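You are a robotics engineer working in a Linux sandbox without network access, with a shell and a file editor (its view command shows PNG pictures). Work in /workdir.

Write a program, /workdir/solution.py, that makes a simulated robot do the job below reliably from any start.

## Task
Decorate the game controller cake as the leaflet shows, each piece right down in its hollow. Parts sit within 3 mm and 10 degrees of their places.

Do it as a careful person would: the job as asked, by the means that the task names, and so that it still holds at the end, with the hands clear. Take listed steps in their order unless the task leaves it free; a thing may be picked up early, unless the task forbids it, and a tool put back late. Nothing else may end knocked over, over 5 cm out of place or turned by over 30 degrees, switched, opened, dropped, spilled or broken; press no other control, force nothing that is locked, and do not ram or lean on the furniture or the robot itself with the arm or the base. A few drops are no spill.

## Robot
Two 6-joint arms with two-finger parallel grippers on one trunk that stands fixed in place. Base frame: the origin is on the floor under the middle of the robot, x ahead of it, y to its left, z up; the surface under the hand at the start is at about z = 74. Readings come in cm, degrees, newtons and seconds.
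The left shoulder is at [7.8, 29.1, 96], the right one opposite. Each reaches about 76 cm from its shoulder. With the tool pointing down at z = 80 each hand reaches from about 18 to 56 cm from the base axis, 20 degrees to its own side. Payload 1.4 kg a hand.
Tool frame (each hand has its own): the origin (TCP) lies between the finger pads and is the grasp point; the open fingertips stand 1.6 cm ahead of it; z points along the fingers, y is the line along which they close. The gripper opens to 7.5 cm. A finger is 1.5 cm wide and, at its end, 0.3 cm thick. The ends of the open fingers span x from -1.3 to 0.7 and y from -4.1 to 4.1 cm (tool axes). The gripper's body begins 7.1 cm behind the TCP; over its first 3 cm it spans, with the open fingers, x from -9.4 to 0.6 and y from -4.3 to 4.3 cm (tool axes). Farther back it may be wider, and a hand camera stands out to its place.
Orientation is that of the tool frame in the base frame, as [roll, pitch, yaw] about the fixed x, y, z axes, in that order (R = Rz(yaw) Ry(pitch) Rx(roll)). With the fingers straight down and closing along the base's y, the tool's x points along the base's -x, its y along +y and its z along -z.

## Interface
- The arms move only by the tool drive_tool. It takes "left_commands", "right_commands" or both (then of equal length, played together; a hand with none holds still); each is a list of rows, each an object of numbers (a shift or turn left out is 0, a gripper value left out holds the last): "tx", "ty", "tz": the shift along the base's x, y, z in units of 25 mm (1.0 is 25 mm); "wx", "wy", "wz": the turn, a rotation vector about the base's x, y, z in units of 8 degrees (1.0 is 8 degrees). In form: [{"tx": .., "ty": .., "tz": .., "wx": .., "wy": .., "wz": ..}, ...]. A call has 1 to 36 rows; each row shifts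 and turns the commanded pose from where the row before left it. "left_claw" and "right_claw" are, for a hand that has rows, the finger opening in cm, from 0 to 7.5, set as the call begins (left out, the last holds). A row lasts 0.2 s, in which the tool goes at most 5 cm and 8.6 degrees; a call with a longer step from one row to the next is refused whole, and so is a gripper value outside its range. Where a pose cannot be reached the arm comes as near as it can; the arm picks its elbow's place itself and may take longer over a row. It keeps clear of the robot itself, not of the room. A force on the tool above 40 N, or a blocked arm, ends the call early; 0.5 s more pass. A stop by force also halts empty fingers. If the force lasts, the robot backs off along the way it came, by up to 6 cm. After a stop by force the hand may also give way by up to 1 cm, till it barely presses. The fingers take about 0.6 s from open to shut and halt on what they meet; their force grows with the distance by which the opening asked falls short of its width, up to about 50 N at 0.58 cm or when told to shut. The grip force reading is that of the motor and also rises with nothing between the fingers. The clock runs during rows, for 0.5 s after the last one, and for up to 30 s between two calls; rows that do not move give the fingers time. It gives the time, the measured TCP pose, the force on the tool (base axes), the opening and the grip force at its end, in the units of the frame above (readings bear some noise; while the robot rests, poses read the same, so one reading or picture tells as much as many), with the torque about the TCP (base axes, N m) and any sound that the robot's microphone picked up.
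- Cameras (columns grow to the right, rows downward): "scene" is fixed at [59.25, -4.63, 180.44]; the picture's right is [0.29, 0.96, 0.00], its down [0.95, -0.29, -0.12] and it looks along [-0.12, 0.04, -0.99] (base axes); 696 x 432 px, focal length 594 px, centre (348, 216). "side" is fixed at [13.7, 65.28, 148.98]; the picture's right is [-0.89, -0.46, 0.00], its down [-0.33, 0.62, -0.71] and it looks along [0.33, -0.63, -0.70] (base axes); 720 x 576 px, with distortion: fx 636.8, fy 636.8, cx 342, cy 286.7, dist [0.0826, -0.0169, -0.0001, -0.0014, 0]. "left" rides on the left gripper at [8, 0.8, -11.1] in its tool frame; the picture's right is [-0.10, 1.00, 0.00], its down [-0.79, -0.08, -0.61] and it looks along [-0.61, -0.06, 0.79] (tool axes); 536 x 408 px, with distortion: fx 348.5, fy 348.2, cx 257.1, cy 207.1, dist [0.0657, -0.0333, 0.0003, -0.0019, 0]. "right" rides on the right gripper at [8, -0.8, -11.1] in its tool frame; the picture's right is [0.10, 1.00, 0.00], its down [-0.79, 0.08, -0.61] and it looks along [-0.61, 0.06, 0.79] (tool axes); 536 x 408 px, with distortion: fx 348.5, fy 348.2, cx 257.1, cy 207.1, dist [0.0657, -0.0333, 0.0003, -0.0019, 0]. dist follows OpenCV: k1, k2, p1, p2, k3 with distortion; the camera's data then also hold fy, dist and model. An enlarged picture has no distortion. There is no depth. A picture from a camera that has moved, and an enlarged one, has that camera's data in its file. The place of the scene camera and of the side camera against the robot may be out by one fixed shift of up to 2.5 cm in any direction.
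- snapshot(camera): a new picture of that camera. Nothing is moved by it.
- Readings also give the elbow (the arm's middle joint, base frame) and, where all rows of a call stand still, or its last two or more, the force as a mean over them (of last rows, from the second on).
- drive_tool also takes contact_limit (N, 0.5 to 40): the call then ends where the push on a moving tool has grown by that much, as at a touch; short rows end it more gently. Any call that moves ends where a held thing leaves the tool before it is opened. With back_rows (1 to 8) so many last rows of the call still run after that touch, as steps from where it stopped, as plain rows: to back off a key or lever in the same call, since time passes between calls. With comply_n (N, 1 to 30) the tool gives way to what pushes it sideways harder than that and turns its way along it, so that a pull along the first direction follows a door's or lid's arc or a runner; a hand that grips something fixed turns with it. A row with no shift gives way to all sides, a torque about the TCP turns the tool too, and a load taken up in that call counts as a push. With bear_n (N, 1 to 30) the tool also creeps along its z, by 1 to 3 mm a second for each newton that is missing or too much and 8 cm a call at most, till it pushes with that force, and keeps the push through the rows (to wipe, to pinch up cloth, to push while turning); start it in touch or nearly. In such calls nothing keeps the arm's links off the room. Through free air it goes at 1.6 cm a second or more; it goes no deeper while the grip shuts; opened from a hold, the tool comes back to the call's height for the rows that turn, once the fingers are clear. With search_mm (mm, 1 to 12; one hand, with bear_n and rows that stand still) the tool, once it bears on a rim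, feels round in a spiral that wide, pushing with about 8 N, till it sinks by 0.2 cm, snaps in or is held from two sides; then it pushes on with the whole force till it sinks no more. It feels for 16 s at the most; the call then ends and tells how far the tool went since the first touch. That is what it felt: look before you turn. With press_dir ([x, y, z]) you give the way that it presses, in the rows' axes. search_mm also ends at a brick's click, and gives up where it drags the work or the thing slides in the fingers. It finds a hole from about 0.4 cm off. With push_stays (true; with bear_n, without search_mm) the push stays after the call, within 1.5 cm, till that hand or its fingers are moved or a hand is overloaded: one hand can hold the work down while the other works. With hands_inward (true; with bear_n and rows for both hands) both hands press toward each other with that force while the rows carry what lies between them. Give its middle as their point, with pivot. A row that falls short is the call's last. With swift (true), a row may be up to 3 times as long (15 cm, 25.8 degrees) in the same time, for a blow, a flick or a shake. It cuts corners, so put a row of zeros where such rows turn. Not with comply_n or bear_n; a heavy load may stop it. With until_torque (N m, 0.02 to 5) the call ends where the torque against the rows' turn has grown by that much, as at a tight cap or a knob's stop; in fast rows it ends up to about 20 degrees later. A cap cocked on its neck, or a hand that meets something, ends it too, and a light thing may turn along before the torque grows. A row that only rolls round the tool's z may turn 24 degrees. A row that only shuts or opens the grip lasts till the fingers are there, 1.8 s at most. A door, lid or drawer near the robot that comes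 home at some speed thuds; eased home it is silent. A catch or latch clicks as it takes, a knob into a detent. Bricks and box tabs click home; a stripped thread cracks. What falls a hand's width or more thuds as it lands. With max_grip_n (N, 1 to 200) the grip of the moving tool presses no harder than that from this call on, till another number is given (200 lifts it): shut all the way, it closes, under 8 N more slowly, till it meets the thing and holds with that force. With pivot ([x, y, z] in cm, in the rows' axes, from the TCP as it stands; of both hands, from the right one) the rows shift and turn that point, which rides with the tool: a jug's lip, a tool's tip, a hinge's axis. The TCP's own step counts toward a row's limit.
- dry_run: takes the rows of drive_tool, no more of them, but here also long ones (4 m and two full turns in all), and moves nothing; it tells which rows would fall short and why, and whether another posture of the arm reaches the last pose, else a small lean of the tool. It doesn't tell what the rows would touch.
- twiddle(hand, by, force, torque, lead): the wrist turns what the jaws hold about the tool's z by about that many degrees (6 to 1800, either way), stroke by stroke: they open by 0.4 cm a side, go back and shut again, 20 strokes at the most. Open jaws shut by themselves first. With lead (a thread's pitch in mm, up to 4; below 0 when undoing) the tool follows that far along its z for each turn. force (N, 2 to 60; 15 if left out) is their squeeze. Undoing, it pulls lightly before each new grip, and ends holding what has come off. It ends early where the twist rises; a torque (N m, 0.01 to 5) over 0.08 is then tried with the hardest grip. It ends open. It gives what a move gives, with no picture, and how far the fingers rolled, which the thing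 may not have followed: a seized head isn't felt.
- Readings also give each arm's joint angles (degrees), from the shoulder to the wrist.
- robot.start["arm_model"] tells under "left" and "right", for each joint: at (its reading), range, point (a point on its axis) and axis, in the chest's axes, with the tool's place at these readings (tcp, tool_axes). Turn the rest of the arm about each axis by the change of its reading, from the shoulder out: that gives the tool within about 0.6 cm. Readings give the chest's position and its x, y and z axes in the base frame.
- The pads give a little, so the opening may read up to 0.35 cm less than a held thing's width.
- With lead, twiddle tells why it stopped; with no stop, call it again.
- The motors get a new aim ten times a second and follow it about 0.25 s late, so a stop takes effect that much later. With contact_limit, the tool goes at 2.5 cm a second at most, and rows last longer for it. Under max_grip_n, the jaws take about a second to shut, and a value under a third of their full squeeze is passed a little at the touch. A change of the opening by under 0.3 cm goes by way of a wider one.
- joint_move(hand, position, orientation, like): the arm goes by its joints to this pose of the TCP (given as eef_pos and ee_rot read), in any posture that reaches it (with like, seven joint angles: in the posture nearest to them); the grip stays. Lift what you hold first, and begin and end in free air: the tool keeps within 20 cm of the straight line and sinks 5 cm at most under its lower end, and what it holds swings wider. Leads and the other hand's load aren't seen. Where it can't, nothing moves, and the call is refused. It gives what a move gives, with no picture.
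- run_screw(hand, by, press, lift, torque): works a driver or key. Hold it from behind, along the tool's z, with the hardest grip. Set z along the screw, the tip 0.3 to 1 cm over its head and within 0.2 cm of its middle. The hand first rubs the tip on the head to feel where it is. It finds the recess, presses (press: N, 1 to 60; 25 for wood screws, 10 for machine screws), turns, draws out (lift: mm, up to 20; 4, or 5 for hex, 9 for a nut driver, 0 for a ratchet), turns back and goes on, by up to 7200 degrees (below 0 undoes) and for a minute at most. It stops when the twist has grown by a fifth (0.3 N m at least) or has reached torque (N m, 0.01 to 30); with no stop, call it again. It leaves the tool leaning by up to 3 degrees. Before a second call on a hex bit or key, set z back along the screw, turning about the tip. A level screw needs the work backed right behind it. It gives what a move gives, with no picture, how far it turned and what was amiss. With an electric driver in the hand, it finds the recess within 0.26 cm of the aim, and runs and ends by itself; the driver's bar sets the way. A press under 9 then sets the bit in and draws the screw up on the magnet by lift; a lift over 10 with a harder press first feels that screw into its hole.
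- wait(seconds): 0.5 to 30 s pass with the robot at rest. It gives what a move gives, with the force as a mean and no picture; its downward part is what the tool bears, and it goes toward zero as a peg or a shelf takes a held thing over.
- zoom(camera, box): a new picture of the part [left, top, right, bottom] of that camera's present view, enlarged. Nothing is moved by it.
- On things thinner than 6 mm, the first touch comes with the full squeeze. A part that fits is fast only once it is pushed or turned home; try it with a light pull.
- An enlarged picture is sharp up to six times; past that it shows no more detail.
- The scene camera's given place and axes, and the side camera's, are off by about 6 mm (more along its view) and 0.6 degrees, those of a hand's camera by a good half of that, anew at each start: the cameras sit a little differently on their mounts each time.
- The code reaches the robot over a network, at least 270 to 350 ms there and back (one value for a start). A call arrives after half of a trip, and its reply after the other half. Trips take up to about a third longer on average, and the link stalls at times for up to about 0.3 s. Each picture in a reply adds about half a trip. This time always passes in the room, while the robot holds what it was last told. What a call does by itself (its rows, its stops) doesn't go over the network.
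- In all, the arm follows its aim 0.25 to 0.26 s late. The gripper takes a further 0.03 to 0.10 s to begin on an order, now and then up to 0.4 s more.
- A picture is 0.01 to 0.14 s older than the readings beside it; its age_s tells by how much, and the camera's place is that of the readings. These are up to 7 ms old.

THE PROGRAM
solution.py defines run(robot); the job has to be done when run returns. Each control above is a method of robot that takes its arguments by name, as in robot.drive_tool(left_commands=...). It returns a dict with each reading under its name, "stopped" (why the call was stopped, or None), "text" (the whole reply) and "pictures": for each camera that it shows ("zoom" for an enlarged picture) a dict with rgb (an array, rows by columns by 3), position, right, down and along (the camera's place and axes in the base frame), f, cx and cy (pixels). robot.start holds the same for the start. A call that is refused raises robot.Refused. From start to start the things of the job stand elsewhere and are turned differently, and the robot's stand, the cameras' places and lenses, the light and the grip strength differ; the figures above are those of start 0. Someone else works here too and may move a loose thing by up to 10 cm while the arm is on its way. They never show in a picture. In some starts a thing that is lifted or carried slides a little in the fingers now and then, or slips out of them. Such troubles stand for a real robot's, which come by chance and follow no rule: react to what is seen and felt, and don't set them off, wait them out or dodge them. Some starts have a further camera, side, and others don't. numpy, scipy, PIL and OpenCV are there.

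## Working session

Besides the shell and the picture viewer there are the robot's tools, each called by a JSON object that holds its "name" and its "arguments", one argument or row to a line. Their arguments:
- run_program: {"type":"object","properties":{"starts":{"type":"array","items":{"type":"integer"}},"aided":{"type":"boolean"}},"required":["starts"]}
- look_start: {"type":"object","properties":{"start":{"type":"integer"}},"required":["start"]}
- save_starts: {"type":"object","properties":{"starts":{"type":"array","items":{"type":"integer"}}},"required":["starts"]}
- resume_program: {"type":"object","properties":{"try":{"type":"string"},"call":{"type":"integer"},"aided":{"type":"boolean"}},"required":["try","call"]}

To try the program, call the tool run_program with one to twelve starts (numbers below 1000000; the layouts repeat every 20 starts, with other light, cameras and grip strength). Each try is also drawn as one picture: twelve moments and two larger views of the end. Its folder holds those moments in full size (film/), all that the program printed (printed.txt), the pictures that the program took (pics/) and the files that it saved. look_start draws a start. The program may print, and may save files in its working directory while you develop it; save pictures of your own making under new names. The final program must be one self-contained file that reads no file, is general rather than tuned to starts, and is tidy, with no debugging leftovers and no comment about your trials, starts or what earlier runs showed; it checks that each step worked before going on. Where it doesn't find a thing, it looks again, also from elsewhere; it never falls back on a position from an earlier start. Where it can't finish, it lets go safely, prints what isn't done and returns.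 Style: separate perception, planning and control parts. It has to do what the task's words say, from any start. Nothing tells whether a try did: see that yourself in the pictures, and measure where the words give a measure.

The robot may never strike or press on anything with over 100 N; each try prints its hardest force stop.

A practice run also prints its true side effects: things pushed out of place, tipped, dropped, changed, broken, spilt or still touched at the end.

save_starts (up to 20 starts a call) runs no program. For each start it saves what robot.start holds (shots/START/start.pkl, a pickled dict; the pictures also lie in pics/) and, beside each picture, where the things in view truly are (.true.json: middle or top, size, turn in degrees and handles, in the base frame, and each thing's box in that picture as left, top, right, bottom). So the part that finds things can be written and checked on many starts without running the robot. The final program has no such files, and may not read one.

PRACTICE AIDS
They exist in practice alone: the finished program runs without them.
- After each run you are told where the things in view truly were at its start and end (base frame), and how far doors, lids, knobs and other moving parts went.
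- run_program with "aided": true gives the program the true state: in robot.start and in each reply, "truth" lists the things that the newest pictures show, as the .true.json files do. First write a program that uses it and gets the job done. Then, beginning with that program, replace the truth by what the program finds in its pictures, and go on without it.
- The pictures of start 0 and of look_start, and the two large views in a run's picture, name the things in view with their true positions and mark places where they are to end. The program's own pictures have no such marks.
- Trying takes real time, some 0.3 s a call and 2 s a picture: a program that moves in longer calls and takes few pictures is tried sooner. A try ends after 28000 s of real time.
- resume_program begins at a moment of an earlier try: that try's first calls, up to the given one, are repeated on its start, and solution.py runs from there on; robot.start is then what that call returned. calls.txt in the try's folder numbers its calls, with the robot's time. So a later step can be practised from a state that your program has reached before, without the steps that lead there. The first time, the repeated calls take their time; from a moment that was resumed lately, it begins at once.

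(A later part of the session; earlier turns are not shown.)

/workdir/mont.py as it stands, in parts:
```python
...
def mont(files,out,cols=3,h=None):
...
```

View /workdir/view/a.png

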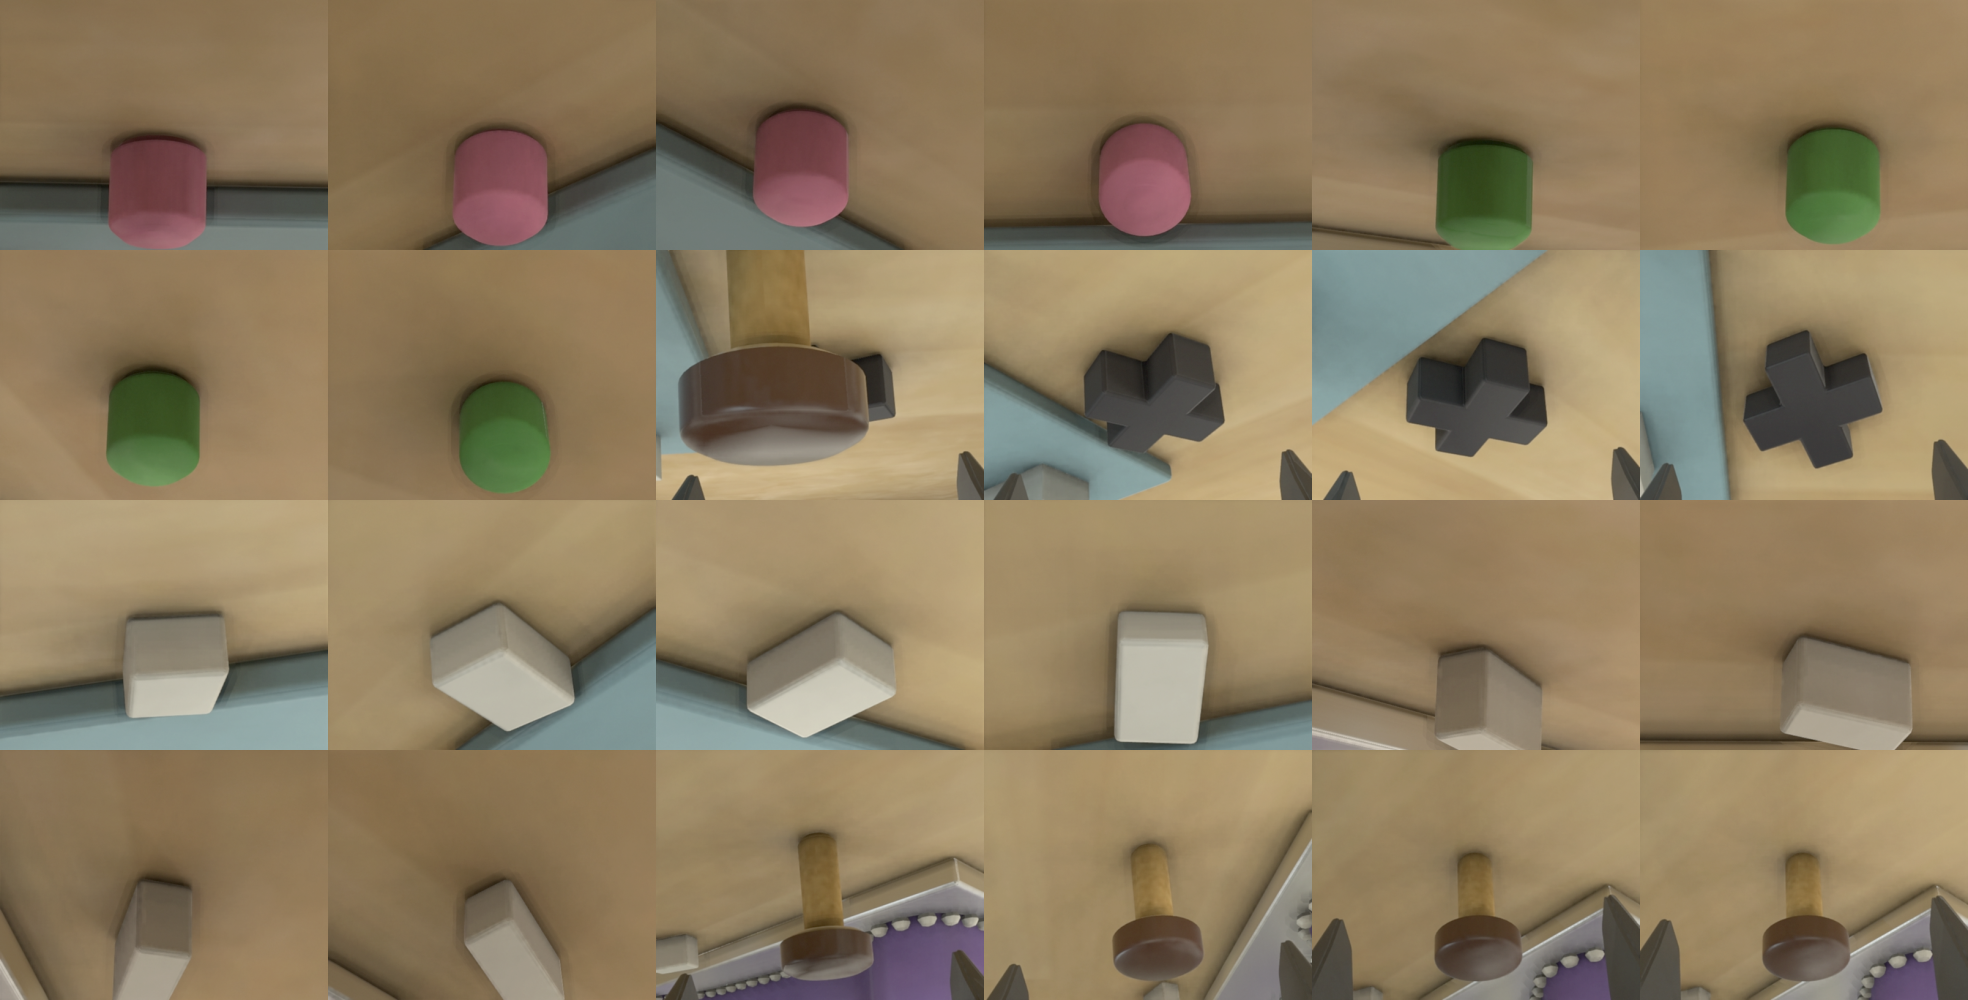

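```bash
cd /workdir && ls && cat src/a_geometry.py && cat exp/base.py && cat dev.py mont.py
```

```text
dev.py
exp
mont.py
pics
plot.py
runs
shots
solution.py
src
start0
t1.py
t2.py
t3.py
v0.py
view
import itertools
from dataclasses import dataclass, field

import cv2
import numpy as np
from scipy import ndimage
from scipy.spatial import ConvexHull
from scipy.spatial.transform import Rotation

# =====================================================================================================================
# Geometry. Lengths are in cm, angles in radians, poses are 4 x 4 matrices.
# =====================================================================================================================

DEG = np.pi / 180
EX, EY, EZ = np.eye(3)


def unit(v):
    v = np.asarray(v, float)
    return v / np.maximum(np.linalg.norm(v, axis=-1, keepdims=True), 1e-12)


def turn(vector):
    """Rotation matrix (or matrices) of a rotation vector (or vectors)."""
    return Rotation.from_rotvec(np.asarray(vector, float)).as_matrix()


def turn_vector(matrix):
    return Rotation.from_matrix(matrix).as_rotvec()


def about(axis, angle):
    """Rotations about the x, y or z axis (0, 1 or 2) by an array of angles."""
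    c, s = np.cos(angle), np.sin(angle)
    i, j = (axis + 1) % 3, (axis + 2) % 3
    matrix = np.zeros(np.shape(angle) + (3, 3))
    matrix[..., axis, axis] = 1
    matrix[..., i, i], matrix[..., i, j], matrix[..., j, i], matrix[..., j, j] = c, -s, s, c
    return matrix


def pose(rotation=np.eye(3), position=np.zeros(3)):
    rotation, position = np.asarray(rotation, float), np.asarray(position, float)
    matrix = np.zeros(np.broadcast_shapes(rotation.shape[:-2], position.shape[:-1]) + (4, 4))
    matrix[..., :3, :3], matrix[..., :3, 3], matrix[..., 3, 3] = rotation, position, 1
    return matrix


def inverse(matrix):
    rotation = np.swapaxes(matrix[..., :3, :3], -1, -2)
    return pose(rotation, -(rotation @ matrix[..., :3, 3:])[..., 0])


def carry(matrix, points):
    """The points of a frame, seen from outside it."""
    return np.asarray(points, float) @ np.swapaxes(matrix[..., :3, :3], -1, -2) + matrix[..., None, :3, 3]


def shifted(matrix, shift):
    return pose(matrix[..., :3, :3], matrix[..., :3, 3] + shift)


def nudged(matrix, step):
    """The pose shifted by step[:3] and turned about its own origin by step[3:], both in outer axes."""
    return pose(turn(step[3:]) @ matrix[:3, :3], matrix[:3, 3] + step[:3])


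def difference(to, start):
    """The step that nudges the pose `start` to the pose `to`."""
    return np.r_[to[:3, 3] - start[:3, 3], turn_vector(to[:3, :3] @ start[:3, :3].T)]


def angle_between(a, b):
    return np.arccos(np.clip(np.sum(unit(a) * unit(b), -1), -1, 1))


def wrapped(angle):
    return (angle + np.pi) % (2 * np.pi) - np.pi


class Kinematics:
    """Closed-form kinematics of one arm.

    Its six angles are the swing, three pitches, the side lean and the roll; all are signed alike for both arms.
    """

    DOWN = np.diag([-1.0, 1.0, -1.0])
    MOVING = [0, 1, 3, 4, 5, 6]

    def __init__(self, model, chest):
        points, axes = np.array(model["point"])[self.MOVING], np.array(model["axis"])[self.MOVING]
        tool = np.array(model["tool_axes"]).T
        out = np.cross(axes[1], EZ)
        along = np.linalg.lstsq(np.c_[axes[4], -axes[5]], points[5] - points[4], rcond=None)[0][0]
        wrist = points[4] + along * axes[4]
        links = [points[2] - points[1], points[3] - points[2], wrist - points[3]]
        self.base = np.r_[points[0, :2], points[1, 2]] + chest
        self.offset = (points[1] - points[0]) @ out
        self.lengths = np.linalg.norm(links, axis=1)
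        self.tcp = tool.T @ (model["tcp"] - wrist)
        self.sign = np.sign([axes[0, 2], 1, 1, 1, axes[4] @ np.cross(links[2], axes[1]), -axes[5] @ tool[:, 2]])
        self.zero = np.array([0, 0, 0, 0, 90, 0])
        at = self.from_readings(model["at"])
        self.crank = at[1] + at[2] - np.arctan2(links[1] @ out, links[1][2])
        ends = [self.from_readings(end) for end in np.array(model["range"]).T]
        self.low, self.high = np.min(ends, 0), np.max(ends, 0)

    def from_readings(self, degrees):
        return self.sign * (np.array(degrees)[self.MOVING] - self.zero) * DEG

    def joints(self, q):
        """Places of the shoulder, the elbow, the wrist's pitch joint and the wrist's centre: (..., 4, 3)."""
        out = np.stack([np.cos(q[..., 0]), np.sin(q[..., 0]), 0 * q[..., 0]], -1)
        pitches = np.cumsum(q[..., 1:4], -1) - [0, self.crank, 0]
        links = self.lengths[:, None] * (np.sin(pitches)[..., None] * out[..., None, :] + np.cos(pitches)[..., None] * EZ)
        shoulder = (self.base + self.offset * out)[..., None, :]
        return np.concatenate([shoulder, shoulder + np.cumsum(links, -2)], -2)

    def forward(self, q):
        q = np.asarray(q, float)
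        rotation = (about(2, q[..., 0]) @ about(1, q[..., 1:4].sum(-1) - np.pi) @ about(0, q[..., 4])
                    @ about(2, q[..., 5]) @ self.DOWN)
        return pose(rotation, self.joints(q)[..., 3, :] + rotation @ self.tcp)

    def solve(self, tool):
        """Elbow-up angles for tool poses; NaN where the arm is too short."""
        wrist = tool[..., :3, 3] - tool[..., :3, :3] @ self.tcp - self.base
        swing = np.arctan2(wrist[..., 1], wrist[..., 0])
        m = about(2, -swing) @ tool[..., :3, :3] @ self.DOWN
        pitch = np.arctan2(m[..., 0, 2], m[..., 2, 2]) + np.pi
        lean, roll = -np.arcsin(np.clip(m[..., 1, 2], -1, 1)), np.arctan2(m[..., 1, 0], m[..., 1, 1])
        a, b, c = self.lengths
        out = np.hypot(wrist[..., 0], wrist[..., 1]) - self.offset - c * np.sin(pitch)
        up = wrist[..., 2] - c * np.cos(pitch)
        cosine = (out ** 2 + up ** 2 - a * a - b * b) / (2 * a * b)
        bend = np.arccos(np.where(np.abs(cosine) <= 1, cosine, np.nan))
        shoulder = np.arctan2(out, up) - np.arctan2(b * np.sin(bend), a + b * np.cos(bend))
        elbow = bend + self.crank
        return np.stack([swing, shoulder, elbow, pitch - shoulder - elbow, lean, roll], -1)

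    def room(self, q):
        """How far each angle is from the nearer end of its range; the elbow's range ends where it is straight."""
        low = np.maximum(self.low, np.where(np.arange(6) == 2, self.crank + 18 * DEG, -np.inf))
        return np.nan_to_num(np.minimum(q - low, self.high - q), nan=-1.0)

import pickle, time
np.set_printoptions(precision=2,suppress=True,linewidth=160)
def strip(r):
    return {k:(v if k!='pictures' else {c:{a:b for a,b in p.items() if a!='rgb'} for c,p in v.items()}) for k,v in r.items() if k!='text' or len(v)<200 or r.get('stopped')}
def rd(r,h): return pose(Rotation.from_euler('xyz',r[h+'_ee_rot'],degrees=True).as_matrix(),r[h+'_eef_pos'])
def proj(p, P):
    d=np.array(P,float)-p['position']
    z=d@p['along']
    return np.array([p['cx']+p['f']*(d@p['right'])/z,p['cy']+p['f']*(d@p['down'])/z])
def tool(pos,lean=0,az=0,yaw=0):
    return pose(about(2,az*DEG)@about(1,-lean*DEG)@about(2,(yaw-az)*DEG)@Kinematics.DOWN,pos)
class X:
    def __init__(s,robot):
        s.robot=robot; s.st=robot.start; s.log=[('start',{},strip(s.st),None)]; s.r=s.st
        s.K={h:Kinematics(s.st['arm_model'][h],np.array(s.st['chest position'])) for h in('left','right')}
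        s.cmd={h:s.K[h].solve(rd(s.st,h)) for h in s.K}
    def call(s,name,tag=None,**kw):
        r=getattr(s.robot,name)(**kw)
        s.log.append((name,kw,strip(r),dict(cmd={h:q.copy() for h,q in s.cmd.items()},tag=tag)))
        if 'time' in r and 'left_eef_pos' in r: s.r=r
        if r.get('stopped'):
            print('STOP',r['text'][:300])
            for h in s.K:
                if h+'_commands' in kw: s.cmd[h]=s.q(h)
        return r
    def q(s,h): return s.K[h].solve(rd(s.r,h))
    def path(s,h,qs,tag=None,**kw):
        K=s.K[h]; T=K.forward(s.cmd[h]); rows=[]
        for q in qs:
            U=K.forward(q); d=difference(U,T); T=U
            rows.append(dict(zip(('tx','ty','tz','wx','wy','wz'),map(float,np.r_[d[:3]/2.5,d[3:]/8/DEG]))))
        s.cmd[h]=np.array(qs[-1])
        return s.call('drive_tool',tag,**{h+'_commands':rows},**kw)
    def goq(s,h,q,hold=0,tag=None,step=3.,**kw):
        K=s.K[h]; d=difference(K.forward(q),K.forward(s.cmd[h]))
        n=int(max(np.linalg.norm(d[:3])/step,np.linalg.norm(d[3:])/DEG/6,np.abs(q-s.cmd[h]).max()/DEG/6))+1
        return s.path(h,list(np.linspace(s.cmd[h],q,n+1)[1:])+[q]*hold,tag,**kw)
    def go(s,h,T,**kw):
        q=s.K[h].solve(T)
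        if s.K[h].room(q).min()<0: print('unreachable',T[:3,3],q/DEG); return None
        return s.goq(h,q,**kw)
    def zoom(s,cam,P,k,tag=None):
        p=s.st['pictures'][cam]; H,W=p['rgb'].shape[:2]
        c=proj(p,P) if len(P)==3 else np.array(P,float)
        c=np.clip(c,[W/2/k,H/2/k],[W-W/2/k,H-H/2/k])
        return s.call('zoom',tag,camera=cam,box=[float(c[0]-W/2/k),float(c[1]-H/2/k),float(c[0]+W/2/k),float(c[1]+H/2/k)])
    def save(s): pickle.dump(s.log,open('log.pkl','wb'))
import sys,glob,json,pickle,os
sys.path.insert(0,'/workdir/src')
from a_geometry import *
from mont import mont
np.set_printoptions(precision=2,suppress=True,linewidth=170)
def rd(r,h): return pose(Rotation.from_euler('xyz',r[h+'_ee_rot'],degrees=True).as_matrix(),r[h+'_eef_pos'])
def loadpic(f):
    p={k:(np.array(v) if isinstance(v,list) else v) for k,v in json.load(open(f[:-4]+'.json')).items()}
    p['rgb']=cv2.imread(f)[...,::-1].copy(); p['file']=f; return p
def picfiles(run):
    return sorted([f for f in glob.glob(run+'/pics/*.png') if not os.path.basename(f).startswith('000')],key=lambda f:int(os.path.basename(f).split('_')[0]))
def loadlog(run):
    L=pickle.load(open(run+'/log.pkl','rb')); fs=iter(picfiles(run))
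    for e in L[1:]:
        for c,p in e[2].get('pictures',{}).items(): p['file']=next(fs)
    return L
import sys,cv2,numpy as np
def mont(files,out,cols=3,h=None):
    a=[cv2.imread(f) if isinstance(f,str) else f for f in files]
    if h: a=[cv2.resize(x,(int(x.shape[1]*h/x.shape[0]),h),interpolation=cv2.INTER_AREA) for x in a]
    H=max(x.shape[0] for x in a);W=max(x.shape[1] for x in a)
    b=[]
    for x,f in zip(a,files):
        x=cv2.copyMakeBorder(x,0,H-x.shape[0],0,W-x.shape[1],0)
        if isinstance(f,str): cv2.putText(x,f.split('/')[-1][:-4],(4,14),0,.5,(0,255,255),1)
        b.append(x)
    while len(b)%cols:b.append(b[0]*0)
    cv2.imwrite(out,np.vstack([np.hstack(b[j:j+cols]) for j in range(0,len(b),cols)]))
if __name__=='__main__':
    mont(sys.argv[3:],'view/a.png',int(sys.argv[1]),int(sys.argv[2]))
```

```bash
cd /workdir && cat v0.py exp/e6.py && ls runs runs/009_start6 && python -c "
from mont import mont
import cv2
r='runs/009_start6/pics/%03d_zoom.png'
a=[cv2.resize(cv2.imread(r%i),None,fx=1.2,fy=1.2,interpolation=cv2.INTER_CUBIC)[::-1,::-1].copy() for i in (5,25,39,42,56,89)]
mont(a,'view/a.png',3)
"; cat shots/6/pics/000_scene.true.json | head -c 3000
```

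```text
from dev import *
class View:
    def __init__(s,p):
        s.rgb=p['rgb']; s.img=p['rgb'].astype(np.float32)
        R=np.c_[p['right'],p['down'],p['along']]; u,_,vt=np.linalg.svd(R); s.pose=pose(u@vt,p['position'])
        s.f=np.array([p['f'],p.get('fy',p['f'])]); s.c=np.array([p['cx'],p['cy']])-.5; s.dist=np.array(p.get('dist',np.zeros(5)))
        s.size=np.array(s.rgb.shape[1::-1])
    def px(s,P):
        z=np.maximum(P[...,2],.5); x=P[...,0]/z;y=P[...,1]/z; r=np.minimum(x*x+y*y,1.5); k1,k2,p1,p2,k3=s.dist
        g=1+r*(k1+r*(k2+r*k3))
        return np.stack([x*g+2*p1*x*y+p2*(r+2*x*x),y*g+p1*(r+2*y*y)+2*p2*x*y],-1)*s.f+s.c
def poly(c,step=.12,skip=.1):
    P=[];T=[]
    c=np.array(c,float)
    for a,b in zip(c,np.roll(c,-1,0)):
        l=np.linalg.norm(b-a); t=np.linspace(skip,l-skip,int(l/step)); d=(b-a)/l
        P+= [a+x*d for x in t]; T+=[d]*len(t)
    return np.array(P),np.array(T)
def circ(r):
    a=np.linspace(0,2*np.pi,48,endpoint=False); return r*np.c_[np.cos(a),np.sin(a)],np.c_[-np.sin(a),np.cos(a)]
G0=np.array([8.8,2.58,.93,2.0,1.2,1.38,.68,8.8,2.5,1.08,4.0,-4.8,.78])
Y0=2.2
def rims(g):
    cx,L,w,bx,by,bl,bw,ux,ud,ur,sx,sy,sr=g
    out=[]
    def fixed(c,c0):
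        P=[];T=[]
        c=np.array(c,float);c0=np.array(c0,float)
        for a,b,a0,b0 in zip(c,np.roll(c,-1,0),c0,np.roll(c0,-1,0)):
            l=np.linalg.norm(b0-a0); t=np.linspace(.15/l,1-.15/l,int(l/.14)); P+=[a+x*(b-a) for x in t]; T+=[unit(b-a)]*len(t)
        return np.array(P),np.array(T)
    cr=lambda L,w:[(L,-w),(L,w),(w,w),(w,L),(-w,L),(-w,w),(-L,w),(-L,-w),(-w,-w),(-w,-L),(w,-L),(w,-w)]
    re=lambda l,w:[(l,-w),(l,w),(-l,w),(-l,-w)]
    P,T=fixed(cr(L,w),cr(2.6,.95)); out.append((P+[-cx,0],T))
    for s in(-1,1):
        P,T=fixed(re(bl,bw),re(1.4,.7)); out.append((P+[s*bx,by],T))
        P,T=circ(sr); out.append((P+[s*sx,sy],T))
    for d in((1,0),(0,1),(-1,0),(0,-1)):
        P,T=circ(ur); out.append((P+[ux,0]+ud*np.array(d),T))
    z=lambda a:np.c_[a,np.zeros(len(a))]
    return [(z(P+[0,Y0]),z(T)) for P,T in out]
def purple(img):
    r,g,b=np.moveaxis(img+3,-1,0); return (b/g>1.25)&(r/g>1.03)
def coarse(v,M,g=G0):
    m=purple(cv2.GaussianBlur(v.img,(0,0),1))&(v.img[...,2]>.62*np.median(v.img[...,2][purple(v.img)]))
    best=None
    for roll in (-6,-3,0,3,6):
        Mr=pose(about(2,roll*DEG))@M
        t=np.zeros((v.size[1]+200,v.size[0]+200),np.uint8)
        for P,T in rims(g): cv2.fillPoly(t,[np.int32(np.clip(v.px(carry(Mr,P))+100,-3000,3000))],1)
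        ring=cv2.dilate(t,np.ones((15,15)))-t
        k=ring*(t.sum()/ring.sum())-t.astype(np.float32)
        sc=cv2.matchTemplate(k.astype(np.float32),m.astype(np.float32),cv2.TM_CCORR)
        j,i=np.unravel_index(sc.argmax(),sc.shape)
        if best is None or sc.max()>best[0]: best=(sc.max(),pose(turn([-(100-j)/v.f[1],(100-i)/v.f[0],0]))@Mr)
    return best[1]
def match(v,M,P,T,R):
    uv=v.px(carry(M,P)); t=unit(v.px(carry(M,P+.01*T))-uv); n=np.c_[-t[:,1],t[:,0]]  # outward?
    s=np.arange(-R-3,R+3.01,.5)
    g=(uv[:,None]+s[:,None]*n[:,None]).astype(np.float32)
    ok=(g.min(1)>0).all(1)&(g.max(1)<v.size-1).all(1)
    pr=cv2.remap(v.img,g[...,0],g[...,1],cv2.INTER_LINEAR)
    B=ndimage.gaussian_filter1d(pr[...,2],1.5,axis=1,order=1)
    Bc=B[:,6:-6]; pk=(Bc>=B[:,5:-7])&(Bc>B[:,7:-5])&(Bc>.35*Bc.max(1,keepdims=True))
    k=Bc.shape[1]-1-pk[:,::-1].argmax(1)+6; i=np.arange(len(k))
    a,b,c=B[i,k-1],B[i,k],B[i,k+1]
    off=s[k]+.25*(a-c)/np.minimum(a-2*b+c,-1e-6)
    ok&=pk.any(1)&(b>.8)&purple(pr[i,np.minimum(k+6,len(s)-1)])
    return ok,uv+off[:,None]*n,n
def solve(v,M,P,uv,n,sc):
    for it in range(5):
        f=lambda M:((v.px(carry(M,P))-uv)*n).sum(1)
        r=f(M); J=np.stack([(f(nudged(M,e*1e-4))-r)/1e-4 for e in np.eye(6)],1)
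        w=1/(1+(r/sc)**2)**2 if it else 1/(1+(r/sc/2)**2)
        H=J.T@(J*w[:,None])+np.diag([1,1,1,400,400,400.])*sc**2*.1
        M=nudged(M,-np.linalg.solve(H,J.T@(w*r)))
    return M,f(M),H
def fit(v,M,g=G0,Rs=(12,8,5,3,2)):
    P,T=map(np.vstack,zip(*rims(g)))
    for R in Rs:
        ok,uv,n=match(v,M,P,T,R)
        if ok.sum()<30: return None
        M,r,H=solve(v,M,P[ok],uv[ok],n[ok],max(R/4,.5))
    return M,r,H,ok,uv,n
def draw(v,M,g=G0,k=2):
    im=cv2.resize(v.rgb[...,::-1],None,fx=k,fy=k)
    for P,T in rims(g):
        for p in (v.px(carry(M,P))+.5)*k-.5:
            if abs(p).max()<5000: cv2.circle(im,(int(round(p[0])),int(round(p[1]))),0,(0,255,0),1)
    return im
if __name__=='__main__':
    from scipy.optimize import least_squares
    D=[]
    for run,C in (('runs/005_start17',pose(about(2,-90*DEG),[51.5,6.5,80])),('runs/005_start0',pose(about(2,-88*DEG),[52.2,2,80]))):
        for f in picfiles(run)[:3]:
            v=View(loadpic(f)); M=coarse(v,inverse(v.pose)@C); o=fit(v,M); 
            D.append((v,o)); print(f,o[3].sum(),np.median(abs(o[1])),difference(v.pose@o[0],C)/[1,1,1,DEG,DEG,DEG])
    def res(x):
        g=np.r_[x[:10],4.0,x[10:12]]; P=np.vstack([p for p,t in rims(g)]); r=[]
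        for i,(v,o) in enumerate(D):
            ok=o[3]; r.append(((v.px(carry(nudged(o[0],x[12+6*i:18+6*i]),P[ok]))-o[4][ok])*o[5][ok]).sum(1))
        return np.concatenate(r+[x[12:]*.1])
    s=least_squares(res,np.r_[G0[:10],G0[11:],np.zeros(6*len(D))],loss='cauchy',f_scale=.5)
    print(np.round(s.x[:12],3).tolist(),np.median(abs(s.fun)))
    # top-down map
    ims=[]
    for v,o in (D[2],D[5]):
        gx,gy=np.meshgrid(np.arange(-17,17,.025),np.arange(12,-12,-.025))
        for z in (-5.4,):
            uv=v.px(carry(o[0],np.stack([gx,gy,0*gx+z],-1))).astype(np.float32)
            im=cv2.remap(v.rgb[...,::-1],uv[...,0],uv[...,1],cv2.INTER_LINEAR); im=np.uint8(np.clip(im*1.6,0,255))
            cv2.rectangle(im,(40,60),(1320,900),(0,255,0),1); ims.append(im)
    cv2.imwrite('view/a.png',ims[0])

def run(robot):
    x=X(robot); things=x.st['truth']
    for t in things:
        if not any(k in t['name'] for k in ('sugar','stick')) or 'board' in t['name']: continue
        P=np.array(t['centre'])
        if not (P[0]<42 or (t['tilt']==90 and 'bar' in t['name']) or 'cross' in t['name']): continue
        h,sg=('left',1) if P[1]>0 else ('right',-1); K=x.K[h]
        az=np.degrees(np.arctan2(P[1]-sg*30,P[0]-6)); k=6 if t['size'][0]<3 else 3.3
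        for j,(dy,lean) in enumerate(((0,44),(-40,30),(45,30),(0,5))):
            T=tool(P,lean,az+dy,az+dy); T=shifted(T,-carry(pose(T[:3,:3]),[[-1,0,4.5]])[0]+[0,0,1.5 if lean<40 else 1.])
            if K.room(K.solve(T)).min()<3*DEG: continue
            if j==0: x.go(h,shifted(T,[-2,0,12]))
            x.go(h,T,hold=1)
            r=x.call('snapshot',t['name'],camera=h)
            c=proj(r['pictures'][h],P)+[0,-15]
            x.zoom(h,c,k*.7,t['name'])
        x.go(h,shifted(T,[-3,0,12]))
    x.save()
runs:
002_start1
003_start9
004_start0
005_start0
005_start17
006_start0
007_start19
007_start9
008_start19
008_start9
009_start6

runs/009_start6:
calls.txt
film
film.png
log.pkl
pics
printed.txt
solution.py
{"time_s": 0.0, "things": [{"name": "controller cake", "centre": [52.5, -4.6, 77.0], "size": [32.0, 21.0, 6.0], "yaw": -87.0, "tilt": 0, "foot_top_z": [74.0, 80.0], "box": [279, 163, 435, 272]}, {"name": "pink sugar button", "centre": [40.3, -32.2, 75.0], "size": [2.0, 2.0, 1.9], "yaw": 27.0, "tilt": 0, "foot_top_z": [74.0, 75.9], "box": [478, 223, 487, 232]}, {"name": "green sugar button", "centre": [36.0, -18.4, 75.0], "size": [2.0, 2.0, 1.9], "yaw": -110.0, "tilt": 0, "foot_top_z": [74.0, 75.9], "box": [433, 258, 442, 268]}, {"name": "yellow sugar button", "centre": [50.3, -25.6, 75.9], "size": [2.0, 2.0, 1.9], "yaw": 63.0, "tilt": 0, "foot_top_z": [75.0, 76.9], "box": [436, 194, 444, 204]}, {"name": "orange sugar button", "centre": [63.3, -25.3, 75.0], "size": [2.0, 2.0, 1.9], "yaw": 10.0, "tilt": 0, "foot_top_z": [74.0, 75.9], "box": [413, 153, 421, 162]}, {"name": "sugar cross", "centre": [54.6, 36.5, 74.9], "size": [5.0, 5.0, 1.8], "yaw": 24.0, "tilt": 0, "foot_top_z": [74.0, 75.8], "box": [177, 263, 199, 284]}, {"name": "sugar bar", "centre": [40.4, 25.7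, 74.6], "size": [2.6, 1.2, 1.8], "yaw": -16.0, "tilt": 90, "foot_top_z": [74.0, 75.2], "box": [247, 307, 256, 320]}, {"name": "chocolate thumb stick", "centre": [45.9, 35.0, 76.4], "size": [3.2, 3.2, 4.9], "yaw": -41.0, "tilt": 0, "foot_top_z": [74.0, 78.9], "box": [194, 294, 209, 309]}, {"name": "sugar bar", "centre": [38.8, -5.3, 74.9], "size": [2.6, 1.2, 1.8], "yaw": -110.0, "tilt": 0, "foot_top_z": [74.0, 75.8], "box": [375, 268, 387, 275]}, {"name": "chocolate thumb stick", "centre": [35.9, 8.1, 76.4], "size": [3.2, 3.2, 4.9], "yaw": 103.0, "tilt": 0, "foot_top_z": [74.0, 78.9], "box": [324, 292, 338, 307]}, {"name": "red sugar button", "centre": [46.5, -35.5, 75.9], "size": [2.0, 2.0, 1.9], "yaw": 90.0, "tilt": 0, "foot_top_z": [75.0, 76.9]}, {"name": "button board", "centre": [51.5, -31.5, 74.5], "size": [17.0, 19.0, 1.0], "yaw": -90.0, "tilt": 0, "foot_top_z": [74.0, 75.0], "box": [412, 154, 474, 234]}, {"name": "stick board", "centre": [51.5, 24.5, 75.4], "size": [17.0, 19.0, 2.8], "yaw": -90.0, "tilt": 0, "foot_top_z": [74.0, 76.8], "box": [196, 221, 273, 318]}]}
```

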